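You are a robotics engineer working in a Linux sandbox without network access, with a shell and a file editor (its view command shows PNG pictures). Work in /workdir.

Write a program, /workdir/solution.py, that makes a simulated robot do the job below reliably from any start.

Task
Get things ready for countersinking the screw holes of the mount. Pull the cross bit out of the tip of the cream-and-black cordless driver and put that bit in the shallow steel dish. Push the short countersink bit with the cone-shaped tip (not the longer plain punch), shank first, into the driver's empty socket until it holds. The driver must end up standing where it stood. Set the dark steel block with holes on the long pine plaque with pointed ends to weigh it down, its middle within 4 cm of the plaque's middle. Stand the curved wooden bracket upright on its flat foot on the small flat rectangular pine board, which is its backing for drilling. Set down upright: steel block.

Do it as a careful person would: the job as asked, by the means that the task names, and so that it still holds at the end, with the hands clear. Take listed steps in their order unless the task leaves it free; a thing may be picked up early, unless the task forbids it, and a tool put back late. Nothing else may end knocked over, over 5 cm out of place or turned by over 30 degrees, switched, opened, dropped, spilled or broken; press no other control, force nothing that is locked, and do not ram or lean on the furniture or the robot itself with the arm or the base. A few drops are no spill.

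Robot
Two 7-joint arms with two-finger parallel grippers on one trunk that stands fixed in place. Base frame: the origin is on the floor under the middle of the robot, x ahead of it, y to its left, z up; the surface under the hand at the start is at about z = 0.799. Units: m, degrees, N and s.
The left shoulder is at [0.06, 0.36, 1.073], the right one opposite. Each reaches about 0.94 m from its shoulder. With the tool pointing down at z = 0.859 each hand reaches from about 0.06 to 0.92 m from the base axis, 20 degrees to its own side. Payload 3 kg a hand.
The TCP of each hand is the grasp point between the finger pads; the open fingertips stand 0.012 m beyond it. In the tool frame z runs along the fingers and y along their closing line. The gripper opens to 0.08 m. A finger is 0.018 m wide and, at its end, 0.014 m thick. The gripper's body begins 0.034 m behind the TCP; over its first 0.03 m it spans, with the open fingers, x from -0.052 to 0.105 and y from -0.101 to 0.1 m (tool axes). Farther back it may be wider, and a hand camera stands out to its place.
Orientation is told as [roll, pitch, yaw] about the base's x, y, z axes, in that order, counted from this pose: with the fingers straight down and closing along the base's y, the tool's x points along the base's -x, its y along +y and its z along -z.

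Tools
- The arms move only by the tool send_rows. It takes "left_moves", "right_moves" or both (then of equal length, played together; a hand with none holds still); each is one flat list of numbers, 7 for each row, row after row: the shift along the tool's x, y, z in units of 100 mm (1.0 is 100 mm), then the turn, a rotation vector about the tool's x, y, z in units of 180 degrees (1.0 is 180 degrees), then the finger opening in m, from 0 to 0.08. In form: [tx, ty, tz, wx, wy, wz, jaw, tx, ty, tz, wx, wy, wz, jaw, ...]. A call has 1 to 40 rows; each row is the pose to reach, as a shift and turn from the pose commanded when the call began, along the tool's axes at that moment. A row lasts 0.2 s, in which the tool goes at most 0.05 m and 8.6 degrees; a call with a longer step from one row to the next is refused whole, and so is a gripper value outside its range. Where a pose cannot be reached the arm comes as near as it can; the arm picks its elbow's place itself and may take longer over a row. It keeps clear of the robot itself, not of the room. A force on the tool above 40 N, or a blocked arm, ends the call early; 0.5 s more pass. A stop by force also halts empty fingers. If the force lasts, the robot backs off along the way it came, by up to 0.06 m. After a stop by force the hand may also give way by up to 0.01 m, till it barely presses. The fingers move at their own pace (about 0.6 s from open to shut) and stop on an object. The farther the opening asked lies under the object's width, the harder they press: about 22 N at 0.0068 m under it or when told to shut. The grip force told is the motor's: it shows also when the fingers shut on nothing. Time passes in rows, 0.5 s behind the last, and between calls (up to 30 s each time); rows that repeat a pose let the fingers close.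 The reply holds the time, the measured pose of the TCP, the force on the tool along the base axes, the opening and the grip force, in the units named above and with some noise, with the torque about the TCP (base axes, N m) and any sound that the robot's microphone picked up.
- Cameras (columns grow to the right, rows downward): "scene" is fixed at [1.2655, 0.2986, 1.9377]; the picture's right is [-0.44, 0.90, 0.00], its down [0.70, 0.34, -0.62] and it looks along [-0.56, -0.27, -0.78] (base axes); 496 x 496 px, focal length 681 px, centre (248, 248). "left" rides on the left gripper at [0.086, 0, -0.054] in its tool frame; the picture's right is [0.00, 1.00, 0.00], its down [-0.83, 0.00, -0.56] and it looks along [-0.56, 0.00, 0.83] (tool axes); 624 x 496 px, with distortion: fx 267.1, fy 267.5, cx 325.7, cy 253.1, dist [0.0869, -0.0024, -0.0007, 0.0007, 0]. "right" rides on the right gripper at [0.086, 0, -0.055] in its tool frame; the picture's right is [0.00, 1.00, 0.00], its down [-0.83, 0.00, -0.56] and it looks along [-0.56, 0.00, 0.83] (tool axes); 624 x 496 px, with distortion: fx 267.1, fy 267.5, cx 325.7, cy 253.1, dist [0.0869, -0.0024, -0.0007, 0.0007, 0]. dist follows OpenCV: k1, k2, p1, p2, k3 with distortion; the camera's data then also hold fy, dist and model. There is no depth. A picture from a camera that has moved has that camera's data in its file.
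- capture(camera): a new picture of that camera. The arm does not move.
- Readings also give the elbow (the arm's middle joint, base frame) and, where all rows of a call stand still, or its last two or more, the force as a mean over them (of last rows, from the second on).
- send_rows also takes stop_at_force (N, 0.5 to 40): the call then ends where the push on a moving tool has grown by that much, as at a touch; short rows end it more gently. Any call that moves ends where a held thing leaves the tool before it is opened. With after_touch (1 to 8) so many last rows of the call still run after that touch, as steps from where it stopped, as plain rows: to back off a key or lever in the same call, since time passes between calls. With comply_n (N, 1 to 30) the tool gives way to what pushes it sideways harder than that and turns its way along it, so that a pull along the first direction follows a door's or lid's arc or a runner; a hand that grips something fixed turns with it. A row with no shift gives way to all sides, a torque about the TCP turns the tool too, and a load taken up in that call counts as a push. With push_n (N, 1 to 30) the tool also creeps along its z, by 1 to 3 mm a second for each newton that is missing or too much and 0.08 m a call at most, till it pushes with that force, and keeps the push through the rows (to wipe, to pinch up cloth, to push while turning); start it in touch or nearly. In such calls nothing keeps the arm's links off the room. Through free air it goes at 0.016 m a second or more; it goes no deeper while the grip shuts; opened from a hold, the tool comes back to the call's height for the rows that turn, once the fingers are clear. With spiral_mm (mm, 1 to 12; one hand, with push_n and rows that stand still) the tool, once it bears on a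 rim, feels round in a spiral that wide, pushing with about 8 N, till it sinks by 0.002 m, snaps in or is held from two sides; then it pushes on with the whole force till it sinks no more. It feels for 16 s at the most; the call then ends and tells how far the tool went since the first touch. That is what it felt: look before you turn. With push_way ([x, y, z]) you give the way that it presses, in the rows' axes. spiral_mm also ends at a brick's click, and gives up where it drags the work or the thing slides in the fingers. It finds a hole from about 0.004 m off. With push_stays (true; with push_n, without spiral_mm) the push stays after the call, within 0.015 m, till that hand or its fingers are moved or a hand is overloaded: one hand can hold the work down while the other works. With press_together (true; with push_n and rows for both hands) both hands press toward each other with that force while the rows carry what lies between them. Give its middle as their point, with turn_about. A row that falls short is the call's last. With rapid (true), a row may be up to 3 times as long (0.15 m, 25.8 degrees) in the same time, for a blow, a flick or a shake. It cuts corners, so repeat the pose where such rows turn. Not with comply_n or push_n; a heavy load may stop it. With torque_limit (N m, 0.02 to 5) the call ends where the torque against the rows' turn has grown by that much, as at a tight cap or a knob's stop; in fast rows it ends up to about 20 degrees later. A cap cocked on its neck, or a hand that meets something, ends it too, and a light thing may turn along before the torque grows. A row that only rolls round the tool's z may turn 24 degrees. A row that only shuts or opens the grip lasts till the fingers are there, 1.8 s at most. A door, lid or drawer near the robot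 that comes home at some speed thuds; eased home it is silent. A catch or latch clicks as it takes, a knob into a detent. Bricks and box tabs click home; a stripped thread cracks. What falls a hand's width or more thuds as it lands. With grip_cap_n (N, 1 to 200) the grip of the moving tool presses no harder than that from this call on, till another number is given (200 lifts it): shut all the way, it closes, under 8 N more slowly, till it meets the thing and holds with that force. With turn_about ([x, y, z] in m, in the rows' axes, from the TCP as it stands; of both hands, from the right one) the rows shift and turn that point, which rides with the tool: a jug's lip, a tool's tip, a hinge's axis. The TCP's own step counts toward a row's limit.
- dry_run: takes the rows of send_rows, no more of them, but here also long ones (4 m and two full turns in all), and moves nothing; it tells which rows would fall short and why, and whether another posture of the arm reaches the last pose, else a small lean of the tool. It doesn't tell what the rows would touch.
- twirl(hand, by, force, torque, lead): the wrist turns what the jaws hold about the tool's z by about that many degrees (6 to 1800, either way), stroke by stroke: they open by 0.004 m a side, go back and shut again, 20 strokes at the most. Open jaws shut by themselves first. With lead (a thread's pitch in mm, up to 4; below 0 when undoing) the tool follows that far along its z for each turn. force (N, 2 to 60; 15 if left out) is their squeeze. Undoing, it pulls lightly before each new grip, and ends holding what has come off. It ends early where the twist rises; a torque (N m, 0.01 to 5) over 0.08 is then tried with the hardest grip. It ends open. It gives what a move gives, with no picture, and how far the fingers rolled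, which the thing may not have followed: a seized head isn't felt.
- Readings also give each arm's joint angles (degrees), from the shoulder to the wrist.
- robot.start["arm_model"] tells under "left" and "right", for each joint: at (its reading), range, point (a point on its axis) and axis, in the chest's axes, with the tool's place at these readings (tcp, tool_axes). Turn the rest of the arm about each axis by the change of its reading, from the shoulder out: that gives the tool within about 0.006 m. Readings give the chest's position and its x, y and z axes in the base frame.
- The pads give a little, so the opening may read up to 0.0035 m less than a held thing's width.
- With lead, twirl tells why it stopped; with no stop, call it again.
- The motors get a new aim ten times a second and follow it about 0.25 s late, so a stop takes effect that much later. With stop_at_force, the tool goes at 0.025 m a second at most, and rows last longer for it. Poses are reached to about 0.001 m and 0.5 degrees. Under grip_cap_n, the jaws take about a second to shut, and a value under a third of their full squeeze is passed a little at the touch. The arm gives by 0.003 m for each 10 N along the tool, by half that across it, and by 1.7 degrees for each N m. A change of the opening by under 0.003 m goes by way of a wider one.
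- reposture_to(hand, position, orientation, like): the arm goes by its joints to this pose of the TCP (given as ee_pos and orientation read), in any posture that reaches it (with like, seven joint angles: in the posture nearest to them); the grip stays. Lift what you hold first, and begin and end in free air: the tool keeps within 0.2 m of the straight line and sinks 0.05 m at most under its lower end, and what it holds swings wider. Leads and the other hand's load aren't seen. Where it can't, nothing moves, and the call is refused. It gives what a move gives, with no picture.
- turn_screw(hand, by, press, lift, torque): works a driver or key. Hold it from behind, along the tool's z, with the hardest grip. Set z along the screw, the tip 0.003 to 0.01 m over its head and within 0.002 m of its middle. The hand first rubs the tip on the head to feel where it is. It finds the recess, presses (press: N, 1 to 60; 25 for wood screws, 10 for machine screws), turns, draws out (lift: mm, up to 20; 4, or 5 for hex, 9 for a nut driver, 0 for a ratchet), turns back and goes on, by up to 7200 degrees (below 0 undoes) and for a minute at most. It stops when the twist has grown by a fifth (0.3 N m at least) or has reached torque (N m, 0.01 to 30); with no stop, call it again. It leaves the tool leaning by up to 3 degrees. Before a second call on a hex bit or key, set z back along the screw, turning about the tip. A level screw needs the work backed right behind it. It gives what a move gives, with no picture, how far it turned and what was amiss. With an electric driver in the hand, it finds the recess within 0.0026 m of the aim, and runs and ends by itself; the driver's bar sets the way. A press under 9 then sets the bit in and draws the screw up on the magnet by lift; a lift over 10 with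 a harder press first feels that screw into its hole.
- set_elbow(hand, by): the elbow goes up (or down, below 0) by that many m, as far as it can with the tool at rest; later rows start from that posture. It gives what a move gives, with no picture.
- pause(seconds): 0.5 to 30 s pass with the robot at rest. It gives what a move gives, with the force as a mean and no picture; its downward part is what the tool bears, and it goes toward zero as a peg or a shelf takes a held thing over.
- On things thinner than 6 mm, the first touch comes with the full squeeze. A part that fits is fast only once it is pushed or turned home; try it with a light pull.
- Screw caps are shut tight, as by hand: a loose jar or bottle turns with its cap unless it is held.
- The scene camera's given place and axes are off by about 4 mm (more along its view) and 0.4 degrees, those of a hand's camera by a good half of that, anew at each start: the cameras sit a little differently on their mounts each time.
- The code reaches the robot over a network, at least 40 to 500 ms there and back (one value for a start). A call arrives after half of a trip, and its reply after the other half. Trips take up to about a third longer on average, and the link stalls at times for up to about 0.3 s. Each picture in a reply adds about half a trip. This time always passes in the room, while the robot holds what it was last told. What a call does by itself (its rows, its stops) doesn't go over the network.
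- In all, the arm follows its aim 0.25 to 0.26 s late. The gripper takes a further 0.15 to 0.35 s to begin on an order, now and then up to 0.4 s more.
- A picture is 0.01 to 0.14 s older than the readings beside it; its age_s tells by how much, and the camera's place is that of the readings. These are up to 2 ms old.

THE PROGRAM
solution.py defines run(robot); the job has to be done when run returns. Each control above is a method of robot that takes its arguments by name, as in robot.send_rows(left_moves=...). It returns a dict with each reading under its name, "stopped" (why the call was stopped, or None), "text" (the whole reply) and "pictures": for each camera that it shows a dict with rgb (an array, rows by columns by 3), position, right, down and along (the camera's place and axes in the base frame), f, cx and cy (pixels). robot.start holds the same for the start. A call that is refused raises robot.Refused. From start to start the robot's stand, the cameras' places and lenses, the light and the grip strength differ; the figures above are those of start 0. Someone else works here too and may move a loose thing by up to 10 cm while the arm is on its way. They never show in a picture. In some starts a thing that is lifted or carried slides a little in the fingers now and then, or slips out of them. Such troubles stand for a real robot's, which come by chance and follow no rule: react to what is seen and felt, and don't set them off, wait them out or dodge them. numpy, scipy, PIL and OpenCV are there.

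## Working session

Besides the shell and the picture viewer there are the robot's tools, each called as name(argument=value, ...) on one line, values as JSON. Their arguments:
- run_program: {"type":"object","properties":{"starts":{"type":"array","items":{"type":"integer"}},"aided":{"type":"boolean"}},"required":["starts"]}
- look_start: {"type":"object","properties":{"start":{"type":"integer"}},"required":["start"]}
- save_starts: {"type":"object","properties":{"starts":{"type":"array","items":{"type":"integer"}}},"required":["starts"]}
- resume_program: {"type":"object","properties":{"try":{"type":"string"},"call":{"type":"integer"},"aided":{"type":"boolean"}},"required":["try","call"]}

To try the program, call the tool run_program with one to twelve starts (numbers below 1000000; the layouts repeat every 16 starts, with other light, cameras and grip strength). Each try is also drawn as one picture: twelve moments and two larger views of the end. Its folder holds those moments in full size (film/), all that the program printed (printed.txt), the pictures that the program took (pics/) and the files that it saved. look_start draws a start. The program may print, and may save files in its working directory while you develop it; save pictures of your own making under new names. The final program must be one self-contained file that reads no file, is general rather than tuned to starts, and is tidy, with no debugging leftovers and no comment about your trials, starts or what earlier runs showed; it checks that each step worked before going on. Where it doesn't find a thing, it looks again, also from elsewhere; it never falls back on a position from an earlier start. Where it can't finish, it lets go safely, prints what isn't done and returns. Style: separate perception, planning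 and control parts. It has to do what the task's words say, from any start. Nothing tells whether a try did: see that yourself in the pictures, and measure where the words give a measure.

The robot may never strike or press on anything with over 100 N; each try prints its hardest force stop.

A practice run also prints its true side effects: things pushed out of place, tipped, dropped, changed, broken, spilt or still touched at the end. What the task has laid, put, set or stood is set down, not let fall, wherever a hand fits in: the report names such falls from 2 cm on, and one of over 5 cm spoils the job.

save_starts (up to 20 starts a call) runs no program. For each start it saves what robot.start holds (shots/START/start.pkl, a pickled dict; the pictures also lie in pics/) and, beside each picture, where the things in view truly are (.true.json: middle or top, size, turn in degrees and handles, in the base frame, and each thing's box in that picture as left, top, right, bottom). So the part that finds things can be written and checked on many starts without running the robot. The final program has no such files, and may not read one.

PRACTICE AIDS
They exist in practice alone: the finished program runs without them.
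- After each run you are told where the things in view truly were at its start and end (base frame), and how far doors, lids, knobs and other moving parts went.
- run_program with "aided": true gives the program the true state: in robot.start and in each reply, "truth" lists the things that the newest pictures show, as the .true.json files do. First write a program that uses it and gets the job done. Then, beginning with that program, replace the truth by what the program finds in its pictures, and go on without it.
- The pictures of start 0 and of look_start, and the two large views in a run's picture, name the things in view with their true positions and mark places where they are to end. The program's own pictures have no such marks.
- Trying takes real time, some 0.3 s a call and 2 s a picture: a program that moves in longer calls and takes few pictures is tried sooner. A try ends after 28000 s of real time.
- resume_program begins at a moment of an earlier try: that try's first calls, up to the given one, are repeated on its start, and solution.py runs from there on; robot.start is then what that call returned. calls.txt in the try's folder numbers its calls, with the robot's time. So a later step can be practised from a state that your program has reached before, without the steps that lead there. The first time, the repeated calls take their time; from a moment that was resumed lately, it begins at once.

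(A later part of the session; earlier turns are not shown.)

run_program(starts=[31416,27183,14142,17321,22361,57722,69315,16180], aided=false)

```text
start 31416: the program ran to its end; ended at 482 s after 289 calls; force stops 0; side effects: none; picture: runs/026_start31416/film.png
truly, at the start (base frame, m): driver socket middle [0.65, -0.17, 1.0], turned to 0.0 degrees (shut 0.0, open 360.0); steel dish top [0.62, -0.33, 0.801], turned -90.0 degrees; countersink bit middle [0.672, 0.058, 0.805], turned 101.0 degrees; steel setup block middle [0.602, 0.218, 0.827], turned -55.0 degrees; pine plaque middle [0.538, 0.049, 0.811], turned -90.0 degrees; wooden bracket middle [0.683, 0.217, 0.838], turned 11.0 degrees; pine blank middle [0.4, 0.15, 0.812], turned -90.0 degrees; cross bit middle [0.65, -0.17, 1.021], turned -90.0 degrees; driver forward button middle [0.65, -0.193, 0.954], slid to -0.0 (shut 0.0, open 0.003); driver reverse button middle [0.65, -0.193, 0.934], slid to -0.0 (shut 0.0, open 0.003); cordless driver middle [0.65, -0.17, 0.894], turned -90.0 degrees; slotted pine stand middle [0.853, 0.235, 0.843], turned -90.0 degrees; steel dish middle [0.62, -0.33, 0.807], turned -90.0 degrees; cutting mat middle [0.566, 0.057, 0.8], turned -90.0 degrees
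truly, at the end (base frame, m): driver socket middle [0.65, -0.17, 1.0], turned to 4.5 degrees (shut 0.0, open 360.0); steel dish top [0.62, -0.33, 0.801], turned -90.0 degrees; countersink bit middle [0.65, -0.17, 1.02], turned 103.0 degrees; steel setup block middle [0.536, 0.051, 0.846], turned -56.0 degrees; pine plaque middle [0.538, 0.049, 0.811], turned -90.0 degrees; wooden bracket middle [0.398, 0.153, 0.857], turned 90.0 degrees; pine blank middle [0.4, 0.15, 0.812], turned -90.0 degrees; wax sponge middle [0.42, -0.59, 0.813]; sanding block middle [0.55, -0.48, 0.814], turned -20.0 degrees; blue screwdriver middle [0.414, -0.282, 0.815], turned 26.0 degrees; driver forward button middle [0.65, -0.193, 0.954], slid to -0.0 (shut 0.0, open 0.003); driver reverse button middle [0.65, -0.193, 0.934], slid to -0.0 (shut 0.0, open 0.003)
truly, parts that move: driver socket turns from 0 (shut) to 360 (open) degrees: 0 at the start, -0.2 to 4.5 on the way, 4.5 at the end; driver forward button slides from 0 (shut) to 3 (open) mm: -0 at the start, -0 to -0 on the way, -0 at the end; driver reverse button slides from 0 (shut) to 3 (open) mm: -0 at the start, -0 to -0 on the way, -0 at the end; hilt button slides from 0 (shut) to 2 (open) mm: -0 at the start, -0 to -0 on the way, -0 at the end; screw case catch turns from 0 (shut) to 80 (open) degrees: -0 at the start, -0 to -0 on the way, -0 at the end; screw case lid turns from 0 (shut) to 115 (open) degrees: -0 at the start, -0 to -0 on the way, -0 at the end; lamp shade turns from -20 (shut) to 50 (open) degrees: 0 at the start, 0 to 0 on the way, 0 at the end
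The job is done.

start 27183: the program ran to its end; ended at 452 s after 286 calls; force stops 0; side effects: none; picture: runs/026_start27183/film.png
truly, at the start (base frame, m): driver socket middle [0.65, -0.17, 1.0], turned to 0.0 degrees (shut 0.0, open 360.0); steel dish top [0.62, -0.33, 0.801], turned -90.0 degrees; countersink bit middle [0.672, 0.058, 0.805], turned 101.0 degrees; steel setup block middle [0.602, 0.218, 0.827], turned -55.0 degrees; pine plaque middle [0.538, 0.049, 0.811], turned -90.0 degrees; wooden bracket middle [0.683, 0.217, 0.838], turned 11.0 degrees; pine blank middle [0.4, 0.15, 0.812], turned -90.0 degrees; cross bit middle [0.65, -0.17, 1.021], turned -90.0 degrees; driver forward button middle [0.65, -0.193, 0.954], slid to -0.0 (shut 0.0, open 0.003); driver reverse button middle [0.65, -0.193, 0.934], slid to -0.0 (shut 0.0, open 0.003); cordless driver middle [0.65, -0.17, 0.894], turned -90.0 degrees; cutting mat middle [0.566, 0.057, 0.8], turned -90.0 degrees; centre punch middle [0.458, -0.072, 0.806], turned 42.0 degrees; blue screwdriver middle [0.414, -0.282, 0.815], turned 26.0 degrees; screw case lid middle [0.809, 0.026, 0.82], turned to -0.0 degrees (shut 0.0, open 115.0); screw case catch middle [0.776, -0.01, 0.817], turned to -0.0 degrees (shut 0.0, open 80.0)
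truly, at the end (base frame, m): driver socket middle [0.65, -0.17, 1.0], turned to 1.5 degrees (shut 0.0, open 360.0); steel dish top [0.62, -0.33, 0.801], turned -90.0 degrees; countersink bit middle [0.65, -0.17, 1.02], turned 91.0 degrees; steel setup block middle [0.539, 0.05, 0.846], turned -55.0 degrees; pine plaque middle [0.538, 0.049, 0.811], turned -90.0 degrees; wooden bracket middle [0.399, 0.151, 0.857], turned 90.0 degrees; pine blank middle [0.4, 0.15, 0.812], turned -90.0 degrees; wax sponge middle [0.42, -0.59, 0.813]; sanding block middle [0.55, -0.48, 0.814], turned -20.0 degrees; ruler middle [0.365, 0.61, 0.8], turned -88.0 degrees; blue screwdriver middle [0.414, -0.282, 0.815], turned 26.0 degrees; driver forward button middle [0.65, -0.193, 0.954], slid to -0.0 (shut 0.0, open 0.003); spring clamp middle [0.48, 0.67, 0.811], turned -60.0 degrees; driver reverse button middle [0.65, -0.193, 0.934], slid to -0.0 (shut 0.0, open 0.003)
truly, parts that move: driver socket turns from 0 (shut) to 360 (open) degrees: 0 at the start, -0.1 to 2 on the way, 1.5 at the end; driver forward button slides from 0 (shut) to 3 (open) mm: -0 at the start, -0 to -0 on the way, -0 at the end; driver reverse button slides from 0 (shut) to 3 (open) mm: -0 at the start, -0 to -0 on the way, -0 at the end; screw case lid turns from 0 (shut) to 115 (open) degrees: -0 at the start, -0 to -0 on the way, -0 at the end; screw case catch turns from 0 (shut) to 80 (open) degrees: -0 at the start, -0 to -0 on the way, -0 at the end; lamp shade turns from -20 (shut) to 50 (open) degrees: 0 at the start, 0 to 0 on the way, 0 at the end
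The job is done.

start 14142: the program ran to its end; ended at 463 s after 288 calls; force stops 0; side effects: none; picture: runs/026_start14142/film.png
truly, at the start (base frame, m): driver socket middle [0.65, -0.17, 1.0], turned to 0.0 degrees (shut 0.0, open 360.0); steel dish top [0.62, -0.33, 0.801], turned -90.0 degrees; countersink bit middle [0.672, 0.058, 0.805], turned 101.0 degrees; steel setup block middle [0.602, 0.218, 0.827], turned -55.0 degrees; pine plaque middle [0.538, 0.049, 0.811], turned -90.0 degrees; wooden bracket middle [0.683, 0.217, 0.838], turned 11.0 degrees; pine blank middle [0.4, 0.15, 0.812], turned -90.0 degrees; cross bit middle [0.65, -0.17, 1.021], turned -90.0 degrees; driver forward button middle [0.65, -0.193, 0.954], slid to -0.0 (shut 0.0, open 0.003); driver reverse button middle [0.65, -0.193, 0.934], slid to -0.0 (shut 0.0, open 0.003); cordless driver middle [0.65, -0.17, 0.894], turned -90.0 degrees; blue screwdriver middle [0.414, -0.282, 0.815], turned 26.0 degrees; steel dish middle [0.62, -0.33, 0.807], turned -90.0 degrees; centre punch middle [0.458, -0.072, 0.806], turned 42.0 degrees; cutting mat middle [0.566, 0.057, 0.8], turned -90.0 degrees
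truly, at the end (base frame, m): driver socket middle [0.649, -0.17, 1.0], turned to -1.0 degrees (shut 0.0, open 360.0); steel dish top [0.62, -0.33, 0.801], turned -90.0 degrees; countersink bit middle [0.649, -0.17, 1.02], turned 89.0 degrees; steel setup block middle [0.537, 0.051, 0.846], turned -55.0 degrees; pine plaque middle [0.538, 0.049, 0.811], turned -90.0 degrees; wooden bracket middle [0.4, 0.152, 0.857], turned 90.0 degrees; pine blank middle [0.4, 0.15, 0.812], turned -90.0 degrees; wax sponge middle [0.42, -0.59, 0.813]; sanding block middle [0.55, -0.48, 0.814], turned -20.0 degrees; blue screwdriver middle [0.414, -0.282, 0.815], turned 26.0 degrees; driver forward button middle [0.649, -0.193, 0.954], slid to -0.0 (shut 0.0, open 0.003); driver reverse button middle [0.649, -0.193, 0.934], slid to -0.0 (shut 0.0, open 0.003)
truly, parts that move: driver socket turns from 0 (shut) to 360 (open) degrees: 0 at the start, -1.1 to 0.2 on the way, -1 at the end; driver forward button slides from 0 (shut) to 3 (open) mm: -0 at the start, -0 to -0 on the way, -0 at the end; driver reverse button slides from 0 (shut) to 3 (open) mm: -0 at the start, -0 to -0 on the way, -0 at the end; hilt button slides from 0 (shut) to 2 (open) mm: -0 at the start, -0 to -0 on the way, -0 at the end; screw case catch turns from 0 (shut) to 80 (open) degrees: -0 at the start, -0 to -0 on the way, -0 at the end; screw case lid turns from 0 (shut) to 115 (open) degrees: -0 at the start, -0 to -0 on the way, -0 at the end; lamp shade turns from -20 (shut) to 50 (open) degrees: 0 at the start, 0 to 0 on the way, 0 at the end
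The job is done.

start 17321: the program ran to its end; ended at 524 s after 290 calls; force stops 0; side effects: none; picture: runs/026_start17321/film.png
truly, at the start (base frame, m): driver socket middle [0.7, -0.17, 1.0], turned to 0.0 degrees (shut 0.0, open 360.0); steel dish top [0.67, -0.33, 0.801], turned -90.0 degrees; countersink bit middle [0.722, 0.058, 0.805], turned 101.0 degrees; steel setup block middle [0.652, 0.218, 0.827], turned -55.0 degrees; pine plaque middle [0.588, 0.049, 0.811], turned -90.0 degrees; wooden bracket middle [0.733, 0.217, 0.838], turned 11.0 degrees; pine blank middle [0.45, 0.15, 0.812], turned -90.0 degrees; cross bit middle [0.7, -0.17, 1.021], turned -90.0 degrees; driver forward button middle [0.7, -0.193, 0.954], slid to -0.0 (shut 0.0, open 0.003); driver reverse button middle [0.7, -0.193, 0.934], slid to -0.0 (shut 0.0, open 0.003); cordless driver middle [0.7, -0.17, 0.894], turned -90.0 degrees; blue screwdriver middle [0.464, -0.282, 0.815], turned 26.0 degrees; cutting mat middle [0.616, 0.057, 0.8], turned -90.0 degrees; centre punch middle [0.508, -0.072, 0.806], turned 42.0 degrees
truly, at the end (base frame, m): driver socket middle [0.7, -0.171, 1.0], turned to -2.3 degrees (shut 0.0, open 360.0); steel dish top [0.67, -0.33, 0.801], turned -90.0 degrees; countersink bit middle [0.7, -0.171, 1.02], turned 86.0 degrees; steel setup block middle [0.587, 0.051, 0.846], turned -87.0 degrees; pine plaque middle [0.588, 0.049, 0.811], turned -90.0 degrees; wooden bracket middle [0.449, 0.151, 0.857], turned 90.0 degrees; pine blank middle [0.45, 0.15, 0.812], turned -90.0 degrees; wax sponge middle [0.47, -0.59, 0.813]; sanding block middle [0.6, -0.48, 0.814], turned -20.0 degrees; blue screwdriver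 middle [0.464, -0.282, 0.815], turned 26.0 degrees
truly, parts that move: driver socket turns from 0 (shut) to 360 (open) degrees: 0 at the start, -2.3 to 0.3 on the way, -2.3 at the end; driver forward button slides from 0 (shut) to 3 (open) mm: -0 at the start, -0 to -0 on the way, -0 at the end; driver reverse button slides from 0 (shut) to 3 (open) mm: -0 at the start, -0 to -0 on the way, -0 at the end; hilt button slides from 0 (shut) to 2 (open) mm: -0 at the start, -0 to -0 on the way, -0 at the end; screw case catch turns from 0 (shut) to 80 (open) degrees: -0 at the start, -0 to -0 on the way, -0 at the end; screw case lid turns from 0 (shut) to 115 (open) degrees: -0 at the start, -0 to -0 on the way, -0 at the end; lamp shade turns from -20 (shut) to 50 (open) degrees: 0 at the start, 0 to 0 on the way, 0 at the end
The job is done.

start 22361: the program ran to its end; ended at 532 s after 291 calls; force stops 0; side effects: none; picture: runs/026_start22361/film.png
truly, at the start (base frame, m): driver socket middle [0.7, -0.17, 1.0], turned to 0.0 degrees (shut 0.0, open 360.0); steel dish top [0.67, -0.33, 0.801], turned -90.0 degrees; countersink bit middle [0.722, 0.058, 0.805], turned 101.0 degrees; steel setup block middle [0.652, 0.218, 0.827], turned -55.0 degrees; pine plaque middle [0.588, 0.049, 0.811], turned -90.0 degrees; wooden bracket middle [0.733, 0.217, 0.838], turned 11.0 degrees; pine blank middle [0.45, 0.15, 0.812], turned -90.0 degrees; cross bit middle [0.7, -0.17, 1.021], turned -90.0 degrees; driver forward button middle [0.7, -0.193, 0.954], slid to -0.0 (shut 0.0, open 0.003); driver reverse button middle [0.7, -0.193, 0.934], slid to -0.0 (shut 0.0, open 0.003); cordless driver middle [0.7, -0.17, 0.894], turned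 -90.0 degrees; blue screwdriver middle [0.464, -0.282, 0.815], turned 26.0 degrees; centre punch middle [0.508, -0.072, 0.806], turned 42.0 degrees; steel dish middle [0.67, -0.33, 0.807], turned -90.0 degrees; cutting mat middle [0.616, 0.057, 0.8], turned -90.0 degrees; sanding block middle [0.6, -0.48, 0.814], turned -20.0 degrees
truly, at the end (base frame, m): driver socket middle [0.701, -0.17, 1.0], turned to 2.6 degrees (shut 0.0, open 360.0); steel dish top [0.67, -0.33, 0.801], turned -90.0 degrees; countersink bit middle [0.701, -0.17, 1.02], turned 93.0 degrees; steel setup block middle [0.589, 0.048, 0.846], turned -87.0 degrees; pine plaque middle [0.588, 0.049, 0.811], turned -90.0 degrees; wooden bracket middle [0.45, 0.15, 0.857], turned 90.0 degrees; pine blank middle [0.45, 0.15, 0.812], turned -90.0 degrees; wax sponge middle [0.47, -0.59, 0.813]; ruler middle [0.415, 0.61, 0.8], turned -88.0 degrees; sanding block middle [0.6, -0.48, 0.814], turned -20.0 degrees; blue screwdriver middle [0.464, -0.282, 0.815], turned 26.0 degrees; spring clamp middle [0.53, 0.67, 0.811], turned -60.0 degrees
truly, parts that move: driver socket turns from 0 (shut) to 360 (open) degrees: 0 at the start, -0.7 to 3.1 on the way, 2.6 at the end; driver forward button slides from 0 (shut) to 3 (open) mm: -0 at the start, -0 to -0 on the way, -0 at the end; driver reverse button slides from 0 (shut) to 3 (open) mm: -0 at the start, -0 to -0 on the way, -0 at the end; screw case catch turns from 0 (shut) to 80 (open) degrees: -0 at the start, -0 to -0 on the way, -0 at the end; screw case lid turns from 0 (shut) to 115 (open) degrees: -0 at the start, -0 to -0 on the way, -0 at the end; lamp shade turns from -20 (shut) to 50 (open) degrees: 0 at the start, 0 to 0 on the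 way, 0 at the end
The job is done.

start 57722: the program ran to its end; ended at 437 s after 285 calls; force stops 0; side effects: none; picture: runs/026_start57722/film.png
truly, at the start (base frame, m): driver socket middle [0.65, -0.12, 1.0], turned to 0.0 degrees (shut 0.0, open 360.0); steel dish top [0.62, -0.28, 0.801], turned -90.0 degrees; countersink bit middle [0.672, 0.108, 0.805], turned 101.0 degrees; steel setup block middle [0.602, 0.268, 0.827], turned -55.0 degrees; pine plaque middle [0.538, 0.099, 0.811], turned -90.0 degrees; wooden bracket middle [0.683, 0.267, 0.838], turned 11.0 degrees; pine blank middle [0.4, 0.2, 0.812], turned -90.0 degrees; cross bit middle [0.65, -0.12, 1.021], turned -90.0 degrees; driver forward button middle [0.65, -0.143, 0.954], slid to -0.0 (shut 0.0, open 0.003); driver reverse button middle [0.65, -0.143, 0.934], slid to -0.0 (shut 0.0, open 0.003); cordless driver middle [0.65, -0.12, 0.894], turned -90.0 degrees; steel dish middle [0.62, -0.28, 0.807], turned -90.0 degrees
truly, at the end (base frame, m): driver socket middle [0.65, -0.12, 1.0], turned to 2.1 degrees (shut 0.0, open 360.0); steel dish top [0.62, -0.28, 0.801], turned -90.0 degrees; countersink bit middle [0.65, -0.12, 1.02], turned 94.0 degrees; steel setup block middle [0.539, 0.101, 0.846], turned -55.0 degrees; pine plaque middle [0.538, 0.099, 0.811], turned -90.0 degrees; wooden bracket middle [0.4, 0.2, 0.857], turned 90.0 degrees; pine blank middle [0.4, 0.2, 0.812], turned -90.0 degrees; wax sponge middle [0.42, -0.54, 0.813]; sanding block middle [0.55, -0.43, 0.814], turned -20.0 degrees
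truly, parts that move: driver socket turns from 0 (shut) to 360 (open) degrees: 0 at the start, -0.2 to 2.1 on the way, 2.1 at the end; driver forward button slides from 0 (shut) to 3 (open) mm: -0 at the start, -0 to -0 on the way, -0 at the end; driver reverse button slides from 0 (shut) to 3 (open) mm: -0 at the start, -0 to -0 on the way, -0 at the end; hilt button slides from 0 (shut) to 2 (open) mm: -0 at the start, -0 to -0 on the way, -0 at the end; screw case catch turns from 0 (shut) to 80 (open) degrees: -0 at the start, -0 to -0 on the way, -0 at the end; screw case lid turns from 0 (shut) to 115 (open) degrees: -0 at the start, -0 to -0 on the way, -0 at the end; lamp shade turns from -20 (shut) to 50 (open) degrees: 0 at the start, 0 to 0 on the way, 0 at the end
The job is done.

start 69315: the program ran to its end; ended at 436 s after 290 calls; force stops 0; side effects: none; picture: runs/026_start69315/film.png
truly, at the start (base frame, m): driver socket middle [0.7, -0.17, 1.0], turned to 0.0 degrees (shut 0.0, open 360.0); steel dish top [0.67, -0.33, 0.801], turned -90.0 degrees; countersink bit middle [0.722, 0.058, 0.805], turned 101.0 degrees; steel setup block middle [0.652, 0.218, 0.827], turned -55.0 degrees; pine plaque middle [0.588, 0.049, 0.811], turned -90.0 degrees; wooden bracket middle [0.733, 0.217, 0.838], turned 11.0 degrees; pine blank middle [0.45, 0.15, 0.812], turned -90.0 degrees; cross bit middle [0.7, -0.17, 1.021], turned -90.0 degrees; driver forward button middle [0.7, -0.193, 0.954], slid to -0.0 (shut 0.0, open 0.003); driver reverse button middle [0.7, -0.193, 0.934], slid to -0.0 (shut 0.0, open 0.003); cordless driver middle [0.7, -0.17, 0.894], turned -90.0 degrees; cutting mat middle [0.616, 0.057, 0.8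], turned -90.0 degrees; slotted pine stand middle [0.903, 0.235, 0.843], turned -90.0 degrees; steel dish middle [0.67, -0.33, 0.807], turned -90.0 degrees
truly, at the end (base frame, m): driver socket middle [0.7, -0.17, 1.0], turned to 3.6 degrees (shut 0.0, open 360.0); steel dish top [0.67, -0.33, 0.801], turned -90.0 degrees; countersink bit middle [0.7, -0.17, 1.02], turned 98.0 degrees; steel setup block middle [0.588, 0.053, 0.846], turned -87.0 degrees; pine plaque middle [0.588, 0.049, 0.811], turned -90.0 degrees; wooden bracket middle [0.449, 0.151, 0.857], turned 90.0 degrees; pine blank middle [0.45, 0.15, 0.812], turned -90.0 degrees; wax sponge middle [0.47, -0.59, 0.813]; ruler middle [0.415, 0.61, 0.8], turned -88.0 degrees; sanding block middle [0.6, -0.48, 0.814], turned -20.0 degrees; blue screwdriver middle [0.464, -0.282, 0.815], turned 26.0 degrees
truly, parts that move: driver socket turns from 0 (shut) to 360 (open) degrees: 0 at the start, 0 to 3.7 on the way, 3.6 at the end; driver forward button slides from 0 (shut) to 3 (open) mm: -0 at the start, -0 to -0 on the way, -0 at the end; driver reverse button slides from 0 (shut) to 3 (open) mm: -0 at the start, -0 to -0 on the way, -0 at the end; screw case catch turns from 0 (shut) to 80 (open) degrees: -0 at the start, -0 to -0 on the way, -0 at the end; screw case lid turns from 0 (shut) to 115 (open) degrees: -0 at the start, -0 to -0 on the way, -0 at the end; lamp shade turns from -20 (shut) to 50 (open) degrees: 0 at the start, 0 to 0 on the way, 0 at the end
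The job is done.

start 16180: the program ran to its end; ended at 436 s after 288 calls; force stops 0; side effects: none; picture: runs/026_start16180/film.png
truly, at the start (base frame, m): driver socket middle [0.65, -0.12, 1.0], turned to 0.0 degrees (shut 0.0, open 360.0); steel dish top [0.62, -0.28, 0.801], turned -90.0 degrees; countersink bit middle [0.672, 0.108, 0.805], turned 101.0 degrees; steel setup block middle [0.602, 0.268, 0.827], turned -55.0 degrees; pine plaque middle [0.538, 0.099, 0.811], turned -90.0 degrees; wooden bracket middle [0.683, 0.267, 0.838], turned 11.0 degrees; pine blank middle [0.4, 0.2, 0.812], turned -90.0 degrees; cross bit middle [0.65, -0.12, 1.021], turned -90.0 degrees; driver forward button middle [0.65, -0.143, 0.954], slid to -0.0 (shut 0.0, open 0.003); driver reverse button middle [0.65, -0.143, 0.934], slid to -0.0 (shut 0.0, open 0.003); cordless driver middle [0.65, -0.12, 0.894], turned -90.0 degrees; cutting mat middle [0.566, 0.107, 0.8], turned -90.0 degrees; blue screwdriver middle [0.414, -0.232, 0.815], turned 26.0 degrees; centre punch middle [0.458, -0.022, 0.806], turned 42.0 degrees; steel dish middle [0.62, -0.28, 0.807], turned -90.0 degrees
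truly, at the end (base frame, m): driver socket middle [0.65, -0.121, 1.0], turned to 0.0 degrees (shut 0.0, open 360.0); steel dish top [0.619, -0.28, 0.801], turned -90.0 degrees; countersink bit middle [0.65, -0.121, 1.02], turned 91.0 degrees; steel setup block middle [0.539, 0.1, 0.846], turned -55.0 degrees; pine plaque middle [0.538, 0.099, 0.811], turned -90.0 degrees; wooden bracket middle [0.4, 0.201, 0.857], turned 90.0 degrees; pine blank middle [0.4, 0.2, 0.812], turned -90.0 degrees; wax sponge middle [0.42, -0.54, 0.813]; sanding block middle [0.55, -0.43, 0.814], turned -20.0 degrees; ruler middle [0.365, 0.66, 0.8], turned -88.0 degrees
truly, parts that move: driver socket turns from 0 (shut) to 360 (open) degrees: 0 at the start, -0.3 to 0 on the way, 0 at the end; driver forward button slides from 0 (shut) to 3 (open) mm: -0 at the start, -0 to -0 on the way, -0 at the end; driver reverse button slides from 0 (shut) to 3 (open) mm: -0 at the start, -0 to -0 on the way, -0 at the end; screw case catch turns from 0 (shut) to 80 (open) degrees: -0 at the start, -0 to -0 on the way, -0 at the end; screw case lid turns from 0 (shut) to 115 (open) degrees: -0 at the start, -0 to -0 on the way, -0 at the end; lamp shade turns from -20 (shut) to 50 (open) degrees: 0 at the start, 0 to 0 on the way, 0 at the end
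The job is done.
```

run_program(starts=[90017,481233,765431,123458,654329,333337,870012,240006], aided=false)

```text
start 90017: the program ran to its end; ended at 430 s after 287 calls; force stops 0; side effects: none; picture: runs/027_start90017/film.png
truly, at the start (base frame, m): driver socket middle [0.65, -0.12, 1.0], turned to 0.0 degrees (shut 0.0, open 360.0); steel dish top [0.62, -0.28, 0.801], turned -90.0 degrees; countersink bit middle [0.672, 0.108, 0.805], turned 101.0 degrees; steel setup block middle [0.602, 0.268, 0.827], turned -55.0 degrees; pine plaque middle [0.538, 0.099, 0.811], turned -90.0 degrees; wooden bracket middle [0.683, 0.267, 0.838], turned 11.0 degrees; pine blank middle [0.4, 0.2, 0.812], turned -90.0 degrees; cross bit middle [0.65, -0.12, 1.021], turned -90.0 degrees; driver forward button middle [0.65, -0.143, 0.954], slid to -0.0 (shut 0.0, open 0.003); driver reverse button middle [0.65, -0.143, 0.934], slid to -0.0 (shut 0.0, open 0.003); cordless driver middle [0.65, -0.12, 0.894], turned -90.0 degrees; steel dish middle [0.62, -0.28, 0.807], turned -90.0 degrees
truly, at the end (base frame, m): driver socket middle [0.65, -0.121, 1.0], turned to -2.0 degrees (shut 0.0, open 360.0); steel dish top [0.62, -0.28, 0.801], turned -90.0 degrees; countersink bit middle [0.65, -0.121, 1.02], turned 87.0 degrees; steel setup block middle [0.539, 0.101, 0.846], turned -55.0 degrees; pine plaque middle [0.538, 0.099, 0.811], turned -90.0 degrees; wooden bracket middle [0.4, 0.201, 0.857], turned 90.0 degrees; pine blank middle [0.4, 0.2, 0.812], turned -90.0 degrees; wax sponge middle [0.42, -0.54, 0.813]; sanding block middle [0.55, -0.43, 0.814], turned -20.0 degrees; ruler middle [0.365, 0.66, 0.8], turned -88.0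 degrees
truly, parts that move: driver socket turns from 0 (shut) to 360 (open) degrees: 0 at the start, -2 to 0.1 on the way, -2 at the end; driver forward button slides from 0 (shut) to 3 (open) mm: -0 at the start, -0 to -0 on the way, -0 at the end; driver reverse button slides from 0 (shut) to 3 (open) mm: -0 at the start, -0 to -0 on the way, -0 at the end; hilt button slides from 0 (shut) to 2 (open) mm: -0 at the start, -0 to -0 on the way, -0 at the end; screw case catch turns from 0 (shut) to 80 (open) degrees: -0 at the start, -0 to -0 on the way, -0 at the end; screw case lid turns from 0 (shut) to 115 (open) degrees: -0 at the start, -0 to -0 on the way, -0 at the end; lamp shade turns from -20 (shut) to 50 (open) degrees: 0 at the start, 0 to 0 on the way, 0 at the end
The job is done.

start 481233: the program ran to its end; ended at 445 s after 287 calls; force stops 0; side effects: none; picture: runs/027_start481233/film.png
truly, at the start (base frame, m): driver socket middle [0.65, -0.12, 1.0], turned to 0.0 degrees (shut 0.0, open 360.0); steel dish top [0.62, -0.28, 0.801], turned -90.0 degrees; countersink bit middle [0.672, 0.108, 0.805], turned 101.0 degrees; steel setup block middle [0.602, 0.268, 0.827], turned -55.0 degrees; pine plaque middle [0.538, 0.099, 0.811], turned -90.0 degrees; wooden bracket middle [0.683, 0.267, 0.838], turned 11.0 degrees; pine blank middle [0.4, 0.2, 0.812], turned -90.0 degrees; cross bit middle [0.65, -0.12, 1.021], turned -90.0 degrees; driver forward button middle [0.65, -0.143, 0.954], slid to -0.0 (shut 0.0, open 0.003); driver reverse button middle [0.65, -0.143, 0.934], slid to -0.0 (shut 0.0, open 0.003); cordless driver middle [0.65, -0.12, 0.894], turned -90.0 degrees; steel dish middle [0.62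, -0.28, 0.807], turned -90.0 degrees; cutting mat middle [0.566, 0.107, 0.8], turned -90.0 degrees; blue screwdriver middle [0.414, -0.232, 0.815], turned 26.0 degrees; paste wax tin lid middle [0.69, -0.46, 0.83], turned -90.0 degrees
truly, at the end (base frame, m): driver socket middle [0.65, -0.12, 1.0], turned to 9.9 degrees (shut 0.0, open 360.0); steel dish top [0.62, -0.28, 0.801], turned -90.0 degrees; countersink bit middle [0.65, -0.12, 1.02], turned 101.0 degrees; steel setup block middle [0.538, 0.099, 0.846], turned -55.0 degrees; pine plaque middle [0.538, 0.099, 0.811], turned -90.0 degrees; wooden bracket middle [0.4, 0.2, 0.857], turned 90.0 degrees; pine blank middle [0.4, 0.2, 0.812], turned -90.0 degrees; wax sponge middle [0.42, -0.54, 0.813]; sanding block middle [0.55, -0.43, 0.814], turned -20.0 degrees; ruler middle [0.365, 0.66, 0.8], turned -88.0 degrees
truly, parts that move: driver socket turns from 0 (shut) to 360 (open) degrees: 0 at the start, -0.7 to 9.9 on the way, 9.9 at the end; driver forward button slides from 0 (shut) to 3 (open) mm: -0 at the start, -0 to -0 on the way, -0 at the end; driver reverse button slides from 0 (shut) to 3 (open) mm: -0 at the start, -0 to -0 on the way, -0 at the end; screw case catch turns from 0 (shut) to 80 (open) degrees: -0 at the start, -0 to -0 on the way, -0 at the end; screw case lid turns from 0 (shut) to 115 (open) degrees: -0 at the start, -0 to -0 on the way, -0 at the end; lamp shade turns from -20 (shut) to 50 (open) degrees: 0 at the start, 0 to 0 on the way, 0 at the end
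The job is done.

start 765431: the program ran to its end; ended at 482 s after 285 calls; force stops 0; side effects: none; picture: runs/027_start765431/film.png
truly, at the start (base frame, m): driver socket middle [0.65, -0.12, 1.0], turned to 0.0 degrees (shut 0.0, open 360.0); steel dish top [0.62, -0.28, 0.801], turned -90.0 degrees; countersink bit middle [0.672, 0.108, 0.805], turned 101.0 degrees; steel setup block middle [0.602, 0.268, 0.827], turned -55.0 degrees; pine plaque middle [0.538, 0.099, 0.811], turned -90.0 degrees; wooden bracket middle [0.683, 0.267, 0.838], turned 11.0 degrees; pine blank middle [0.4, 0.2, 0.812], turned -90.0 degrees; cross bit middle [0.65, -0.12, 1.021], turned -90.0 degrees; driver forward button middle [0.65, -0.143, 0.954], slid to -0.0 (shut 0.0, open 0.003); driver reverse button middle [0.65, -0.143, 0.934], slid to -0.0 (shut 0.0, open 0.003); cordless driver middle [0.65, -0.12, 0.894], turned -90.0 degrees; cutting mat middle [0.566, 0.107, 0.8], turned -90.0 degrees; steel dish middle [0.62, -0.28, 0.807], turned -90.0 degrees; centre punch middle [0.458, -0.022, 0.806], turned 42.0 degrees
truly, at the end (base frame, m): driver socket middle [0.65, -0.12, 1.0], turned to 5.0 degrees (shut 0.0, open 360.0); steel dish top [0.621, -0.28, 0.801], turned -90.0 degrees; countersink bit middle [0.65, -0.12, 1.02], turned 102.0 degrees; steel setup block middle [0.539, 0.1, 0.846], turned -55.0 degrees; pine plaque middle [0.538, 0.099, 0.811], turned -90.0 degrees; wooden bracket middle [0.4, 0.2, 0.857], turned 90.0 degrees; pine blank middle [0.4, 0.2, 0.812], turned -90.0 degrees; wax sponge middle [0.42, -0.54, 0.813]; sanding block middle [0.55, -0.43, 0.814], turned -20.0 degrees
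truly, parts that move: driver socket turns from 0 (shut) to 360 (open) degrees: 0 at the start, -0.1 to 5 on the way, 5 at the end; driver forward button slides from 0 (shut) to 3 (open) mm: -0 at the start, -0 to -0 on the way, -0 at the end; driver reverse button slides from 0 (shut) to 3 (open) mm: -0 at the start, -0 to -0 on the way, -0 at the end; screw case catch turns from 0 (shut) to 80 (open) degrees: -0 at the start, -0 to -0 on the way, -0 at the end; screw case lid turns from 0 (shut) to 115 (open) degrees: -0 at the start, -0 to -0 on the way, -0 at the end; lamp shade turns from -20 (shut) to 50 (open) degrees: 0 at the start, 0 to 0 on the way, 0 at the end
The job is done.

start 123458: the program ran to its end; ended at 440 s after 288 calls; force stops 0; side effects: none; picture: runs/027_start123458/film.png
truly, at the start (base frame, m): driver socket middle [0.65, -0.17, 1.0], turned to 0.0 degrees (shut 0.0, open 360.0); steel dish top [0.62, -0.33, 0.801], turned -90.0 degrees; countersink bit middle [0.672, 0.058, 0.805], turned 101.0 degrees; steel setup block middle [0.602, 0.218, 0.827], turned -55.0 degrees; pine plaque middle [0.538, 0.049, 0.811], turned -90.0 degrees; wooden bracket middle [0.683, 0.217, 0.838], turned 11.0 degrees; pine blank middle [0.4, 0.15, 0.812], turned -90.0 degrees; cross bit middle [0.65, -0.17, 1.021], turned -90.0 degrees; driver forward button middle [0.65, -0.193, 0.954], slid to -0.0 (shut 0.0, open 0.003); driver reverse button middle [0.65, -0.193, 0.934], slid to -0.0 (shut 0.0, open 0.003); cordless driver middle [0.65, -0.17, 0.894], turned -90.0 degrees; blue screwdriver middle [0.414, -0.282, 0.815], turned 26.0 degrees; centre punch middle [0.458, -0.072, 0.806], turned 42.0 degrees; cutting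 mat middle [0.566, 0.057, 0.8], turned -90.0 degrees; slotted pine stand middle [0.853, 0.235, 0.843], turned -90.0 degrees; steel dish middle [0.62, -0.33, 0.807], turned -90.0 degrees
truly, at the end (base frame, m): driver socket middle [0.65, -0.17, 1.0], turned to 7.3 degrees (shut 0.0, open 360.0); steel dish top [0.62, -0.33, 0.801], turned -90.0 degrees; countersink bit middle [0.65, -0.17, 1.02], turned 103.0 degrees; steel setup block middle [0.539, 0.05, 0.846], turned -55.0 degrees; pine plaque middle [0.538, 0.049, 0.811], turned -90.0 degrees; wooden bracket middle [0.4, 0.151, 0.857], turned 90.0 degrees; pine blank middle [0.4, 0.15, 0.812], turned -90.0 degrees; wax sponge middle [0.42, -0.59, 0.813]; sanding block middle [0.55, -0.48, 0.814], turned -20.0 degrees; ruler middle [0.365, 0.61, 0.8], turned -88.0 degrees; blue screwdriver middle [0.414, -0.282, 0.815], turned 26.0 degrees; driver forward button middle [0.65, -0.193, 0.954], slid to -0.0 (shut 0.0, open 0.003); spring clamp middle [0.48, 0.67, 0.811], turned -60.0 degrees; driver reverse button middle [0.65, -0.193, 0.934], slid to -0.0 (shut 0.0, open 0.003)
truly, parts that move: driver socket turns from 0 (shut) to 360 (open) degrees: 0 at the start, 0 to 7.3 on the way, 7.3 at the end; driver forward button slides from 0 (shut) to 3 (open) mm: -0 at the start, -0 to -0 on the way, -0 at the end; driver reverse button slides from 0 (shut) to 3 (open) mm: -0 at the start, -0 to -0 on the way, -0 at the end; screw case catch turns from 0 (shut) to 80 (open) degrees: -0 at the start, -0 to -0 on the way, -0 at the end; screw case lid turns from 0 (shut) to 115 (open) degrees: -0 at the start, -0 to -0 on the way, -0 at the end; lamp shade turns from -20 (shut) to 50 (open) degrees: 0 at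 the start, 0 to 0 on the way, 0 at the end
The job is done.

start 654329: the program ran to its end; ended at 453 s after 292 calls; force stops 0; side effects: none; picture: runs/027_start654329/film.png
truly, at the start (base frame, m): driver socket middle [0.7, -0.17, 1.0], turned to 0.0 degrees (shut 0.0, open 360.0); steel dish top [0.67, -0.33, 0.801], turned -90.0 degrees; countersink bit middle [0.722, 0.058, 0.805], turned 101.0 degrees; steel setup block middle [0.652, 0.218, 0.827], turned -55.0 degrees; pine plaque middle [0.588, 0.049, 0.811], turned -90.0 degrees; wooden bracket middle [0.733, 0.217, 0.838], turned 11.0 degrees; pine blank middle [0.45, 0.15, 0.812], turned -90.0 degrees; cross bit middle [0.7, -0.17, 1.021], turned -90.0 degrees; driver forward button middle [0.7, -0.193, 0.954], slid to -0.0 (shut 0.0, open 0.003); driver reverse button middle [0.7, -0.193, 0.934], slid to -0.0 (shut 0.0, open 0.003); cordless driver middle [0.7, -0.17, 0.894], turned -90.0 degrees; cutting mat middle [0.616, 0.057, 0.8], turned -90.0 degrees; slotted pine stand middle [0.903, 0.235, 0.843], turned -90.0 degrees; blue screwdriver middle [0.464, -0.282, 0.815], turned 26.0 degrees; screw case lid middle [0.859, 0.026, 0.82], turned to -0.0 degrees (shut 0.0, open 115.0); screw case catch middle [0.826, -0.01, 0.817], turned to -0.0 degrees (shut 0.0, open 80.0)
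truly, at the end (base frame, m): driver socket middle [0.7, -0.171, 1.0], turned to 1.9 degrees (shut 0.0, open 360.0); steel dish top [0.669, -0.33, 0.801], turned -90.0 degrees; countersink bit middle [0.7, -0.171, 1.02], turned 94.0 degrees; steel setup block middle [0.588, 0.051, 0.846], turned -87.0 degrees; pine plaque middle [0.588, 0.049, 0.811], turned -90.0 degrees; wooden bracket middle [0.449, 0.15, 0.857], turned 90.0 degrees; pine blank middle [0.45, 0.15, 0.812], turned -90.0 degrees; wax sponge middle [0.47, -0.59, 0.813]; ruler middle [0.415, 0.61, 0.8], turned -88.0 degrees; sanding block middle [0.6, -0.48, 0.814], turned -20.0 degrees; blue screwdriver middle [0.464, -0.282, 0.815], turned 26.0 degrees; spring clamp middle [0.53, 0.67, 0.811], turned -60.0 degrees
truly, parts that move: driver socket turns from 0 (shut) to 360 (open) degrees: 0 at the start, -1 to 2.2 on the way, 1.9 at the end; driver forward button slides from 0 (shut) to 3 (open) mm: -0 at the start, -0 to -0 on the way, -0 at the end; driver reverse button slides from 0 (shut) to 3 (open) mm: -0 at the start, -0 to -0 on the way, -0 at the end; screw case lid turns from 0 (shut) to 115 (open) degrees: -0 at the start, -0 to -0 on the way, -0 at the end; screw case catch turns from 0 (shut) to 80 (open) degrees: -0 at the start, -0 to -0 on the way, -0 at the end; lamp shade turns from -20 (shut) to 50 (open) degrees: 0 at the start, 0 to 0 on the way, 0 at the end
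The job is done.

start 333337: the program ran to its end; ended at 546 s after 290 calls; force stops 0; side effects: none; picture: runs/027_start333337/film.png
truly, at the start (base frame, m): driver socket middle [0.7, -0.17, 1.0], turned to 0.0 degrees (shut 0.0, open 360.0); steel dish top [0.67, -0.33, 0.801], turned -90.0 degrees; countersink bit middle [0.722, 0.058, 0.805], turned 101.0 degrees; steel setup block middle [0.652, 0.218, 0.827], turned -55.0 degrees; pine plaque middle [0.588, 0.049, 0.811], turned -90.0 degrees; wooden bracket middle [0.733, 0.217, 0.838], turned 11.0 degrees; pine blank middle [0.45, 0.15, 0.812], turned -90.0 degrees; cross bit middle [0.7, -0.17, 1.021], turned -90.0 degrees; driver forward button middle [0.7, -0.193, 0.954], slid to -0.0 (shut 0.0, open 0.003); driver reverse button middle [0.7, -0.193, 0.934], slid to -0.0 (shut 0.0, open 0.003); cordless driver middle [0.7, -0.17, 0.894], turned -90.0 degrees; blue screwdriver middle [0.464, -0.282, 0.815], turned 26.0 degrees; steel dish middle [0.67, -0.33, 0.807], turned -90.0 degrees; sanding block middle [0.6, -0.48, 0.814], turned -20.0 degrees; cutting mat middle [0.616, 0.057, 0.8], turned -90.0 degrees; centre punch middle [0.508, -0.072, 0.806], turned 42.0 degrees
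truly, at the end (base frame, m): driver socket middle [0.7, -0.17, 1.0], turned to -1.8 degrees (shut 0.0, open 360.0); steel dish top [0.67, -0.33, 0.801], turned -90.0 degrees; countersink bit middle [0.7, -0.17, 1.02], turned 86.0 degrees; steel setup block middle [0.589, 0.05, 0.846], turned -55.0 degrees; pine plaque middle [0.588, 0.049, 0.811], turned -90.0 degrees; wooden bracket middle [0.45, 0.151, 0.857], turned 90.0 degrees; pine blank middle [0.45, 0.15, 0.812], turned -90.0 degrees; wax sponge middle [0.47, -0.59, 0.813]; sanding block middle [0.6, -0.48, 0.814], turned -20.0 degrees; blue screwdriver middle [0.464, -0.282, 0.815], turned 26.0 degrees
truly, parts that move: driver socket turns from 0 (shut) to 360 (open) degrees: 0 at the start, -2.1 to 0.2 on the way, -1.8 at the end; driver forward button slides from 0 (shut) to 3 (open) mm: -0 at the start, -0 to -0 on the way, -0 at the end; driver reverse button slides from 0 (shut) to 3 (open) mm: -0 at the start, -0 to -0 on the way, -0 at the end; hilt button slides from 0 (shut) to 2 (open) mm: -0 at the start, -0 to -0 on the way, -0 at the end; screw case catch turns from 0 (shut) to 80 (open) degrees: -0 at the start, -0 to -0 on the way, -0 at the end; screw case lid turns from 0 (shut) to 115 (open) degrees: -0 at the start, -0 to -0 on the way, -0 at the end; lamp shade turns from -20 (shut) to 50 (open) degrees: 0 at the start, 0 to 0 on the way, 0 at the end
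The job is done.

start 870012: the program ran to its end; ended at 516 s after 287 calls; force stops 0; side effects: none; picture: runs/027_start870012/film.png
truly, at the start (base frame, m): driver socket middle [0.65, -0.12, 1.0], turned to 0.0 degrees (shut 0.0, open 360.0); steel dish top [0.62, -0.28, 0.801], turned -90.0 degrees; countersink bit middle [0.672, 0.108, 0.805], turned 101.0 degrees; steel setup block middle [0.602, 0.268, 0.827], turned -55.0 degrees; pine plaque middle [0.538, 0.099, 0.811], turned -90.0 degrees; wooden bracket middle [0.683, 0.267, 0.838], turned 11.0 degrees; pine blank middle [0.4, 0.2, 0.812], turned -90.0 degrees; cross bit middle [0.65, -0.12, 1.021], turned -90.0 degrees; driver forward button middle [0.65, -0.143, 0.954], slid to -0.0 (shut 0.0, open 0.003); driver reverse button middle [0.65, -0.143, 0.934], slid to -0.0 (shut 0.0, open 0.003); cordless driver middle [0.65, -0.12, 0.894], turned -90.0 degrees; steel dish middle [0.62, -0.28, 0.807], turned -90.0 degrees; cutting mat middle [0.566, 0.107, 0.8], turned -90.0 degrees; paste wax tin lid middle [0.69, -0.46, 0.83], turned -90.0 degrees; sanding block middle [0.55, -0.43, 0.814], turned -20.0 degrees; paste wax tin middle [0.69, -0.46, 0.816], turned -90.0 degrees
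truly, at the end (base frame, m): driver socket middle [0.65, -0.12, 1.0], turned to 13.8 degrees (shut 0.0, open 360.0); steel dish top [0.62, -0.28, 0.801], turned -90.0 degrees; countersink bit middle [0.65, -0.12, 1.02], turned 111.0 degrees; steel setup block middle [0.538, 0.1, 0.846], turned -55.0 degrees; pine plaque middle [0.538, 0.099, 0.811], turned -90.0 degrees; wooden bracket middle [0.4, 0.201, 0.857], turned 90.0 degrees; pine blank middle [0.4, 0.2, 0.812], turned -90.0 degrees; wax sponge middle [0.42, -0.54, 0.813]; sanding block middle [0.55, -0.43, 0.814], turned -20.0 degrees; ruler middle [0.365, 0.66, 0.8], turned -88.0 degrees
truly, parts that move: driver socket turns from 0 (shut) to 360 (open) degrees: 0 at the start, -0.2 to 13.8 on the way, 13.8 at the end; driver forward button slides from 0 (shut) to 3 (open) mm: -0 at the start, -0 to -0 on the way, -0 at the end; driver reverse button slides from 0 (shut) to 3 (open) mm: -0 at the start, -0 to -0 on the way, -0 at the end; screw case catch turns from 0 (shut) to 80 (open) degrees: -0 at the start, -0 to -0 on the way, -0 at the end; screw case lid turns from 0 (shut) to 115 (open) degrees: -0 at the start, -0 to -0 on the way, -0 at the end; lamp shade turns from -20 (shut) to 50 (open) degrees: 0 at the start, 0 to 0 on the way, 0 at the end
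The job is done.

start 240006: the program ran to its end; ended at 525 s after 291 calls; force stops 0; side effects: none; picture: runs/027_start240006/film.png
truly, at the start (base frame, m): driver socket middle [0.7, -0.17, 1.0], turned to 0.0 degrees (shut 0.0, open 360.0); steel dish top [0.67, -0.33, 0.801], turned -90.0 degrees; countersink bit middle [0.722, 0.058, 0.805], turned 101.0 degrees; steel setup block middle [0.652, 0.218, 0.827], turned -55.0 degrees; pine plaque middle [0.588, 0.049, 0.811], turned -90.0 degrees; wooden bracket middle [0.733, 0.217, 0.838], turned 11.0 degrees; pine blank middle [0.45, 0.15, 0.812], turned -90.0 degrees; cross bit middle [0.7, -0.17, 1.021], turned -90.0 degrees; driver forward button middle [0.7, -0.193, 0.954], slid to -0.0 (shut 0.0, open 0.003); driver reverse button middle [0.7, -0.193, 0.934], slid to -0.0 (shut 0.0, open 0.003); cordless driver middle [0.7, -0.17, 0.894], turned -90.0 degrees; blue screwdriver middle [0.464, -0.282, 0.815], turned 26.0 degrees; centre punch middle [0.508, -0.072, 0.806], turned 42.0 degrees; steel dish middle [0.67, -0.33, 0.807], turned -90.0 degrees
truly, at the end (base frame, m): driver socket middle [0.701, -0.17, 1.0], turned to 6.9 degrees (shut 0.0, open 360.0); steel dish top [0.67, -0.33, 0.801], turned -90.0 degrees; countersink bit middle [0.701, -0.17, 1.02], turned 106.0 degrees; steel setup block middle [0.588, 0.052, 0.846], turned -55.0 degrees; pine plaque middle [0.588, 0.049, 0.811], turned -90.0 degrees; wooden bracket middle [0.449, 0.15, 0.857], turned 90.0 degrees; pine blank middle [0.45, 0.15, 0.812], turned -90.0 degrees; wax sponge middle [0.47, -0.59, 0.813]; sanding block middle [0.6, -0.48, 0.814], turned -20.0 degrees; blue screwdriver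 middle [0.464, -0.282, 0.815], turned 26.0 degrees
truly, parts that move: driver socket turns from 0 (shut) to 360 (open) degrees: 0 at the start, 0 to 6.9 on the way, 6.9 at the end; driver forward button slides from 0 (shut) to 3 (open) mm: -0 at the start, -0 to -0 on the way, -0 at the end; driver reverse button slides from 0 (shut) to 3 (open) mm: -0 at the start, -0 to -0 on the way, -0 at the end; hilt button slides from 0 (shut) to 2 (open) mm: -0 at the start, -0 to -0 on the way, -0 at the end; screw case catch turns from 0 (shut) to 80 (open) degrees: -0 at the start, -0 to -0 on the way, -0 at the end; screw case lid turns from 0 (shut) to 115 (open) degrees: -0 at the start, -0 to -0 on the way, -0 at the end; lamp shade turns from -20 (shut) to 50 (open) degrees: 0 at the start, 0 to 0 on the way, 0 at the end
The job is done.
```

```bash
cd /workdir; python3 - <<'EOF'
import glob,cv2,numpy as np,os
t=[]
for d in sorted(glob.glob('runs/026_*')+glob.glob('runs/027_*')):
    im=cv2.imread(sorted(glob.glob(d+'/film/11_*'))[0]); h,w=im.shape[:2]
    c=cv2.resize(im[int(.33*h):int(.97*h),:int(.82*w)],(406,318),interpolation=cv2.INTER_CUBIC)
    cv2.putText(c,d.split('start')[1],(5,18),0,0.6,(0,255,255),2); t.append(c)
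cv2.imwrite('view/a.png',np.vstack([np.hstack(t[i:i+4]) for i in range(0,16,4)]))
EOF
for d in runs/026_* runs/027_*; do cmp $d/solution.py solution.py; done; cat runs/02[67]_*/printed.txt | sort | uniq -c
```

```text
     16 The job is done.
```

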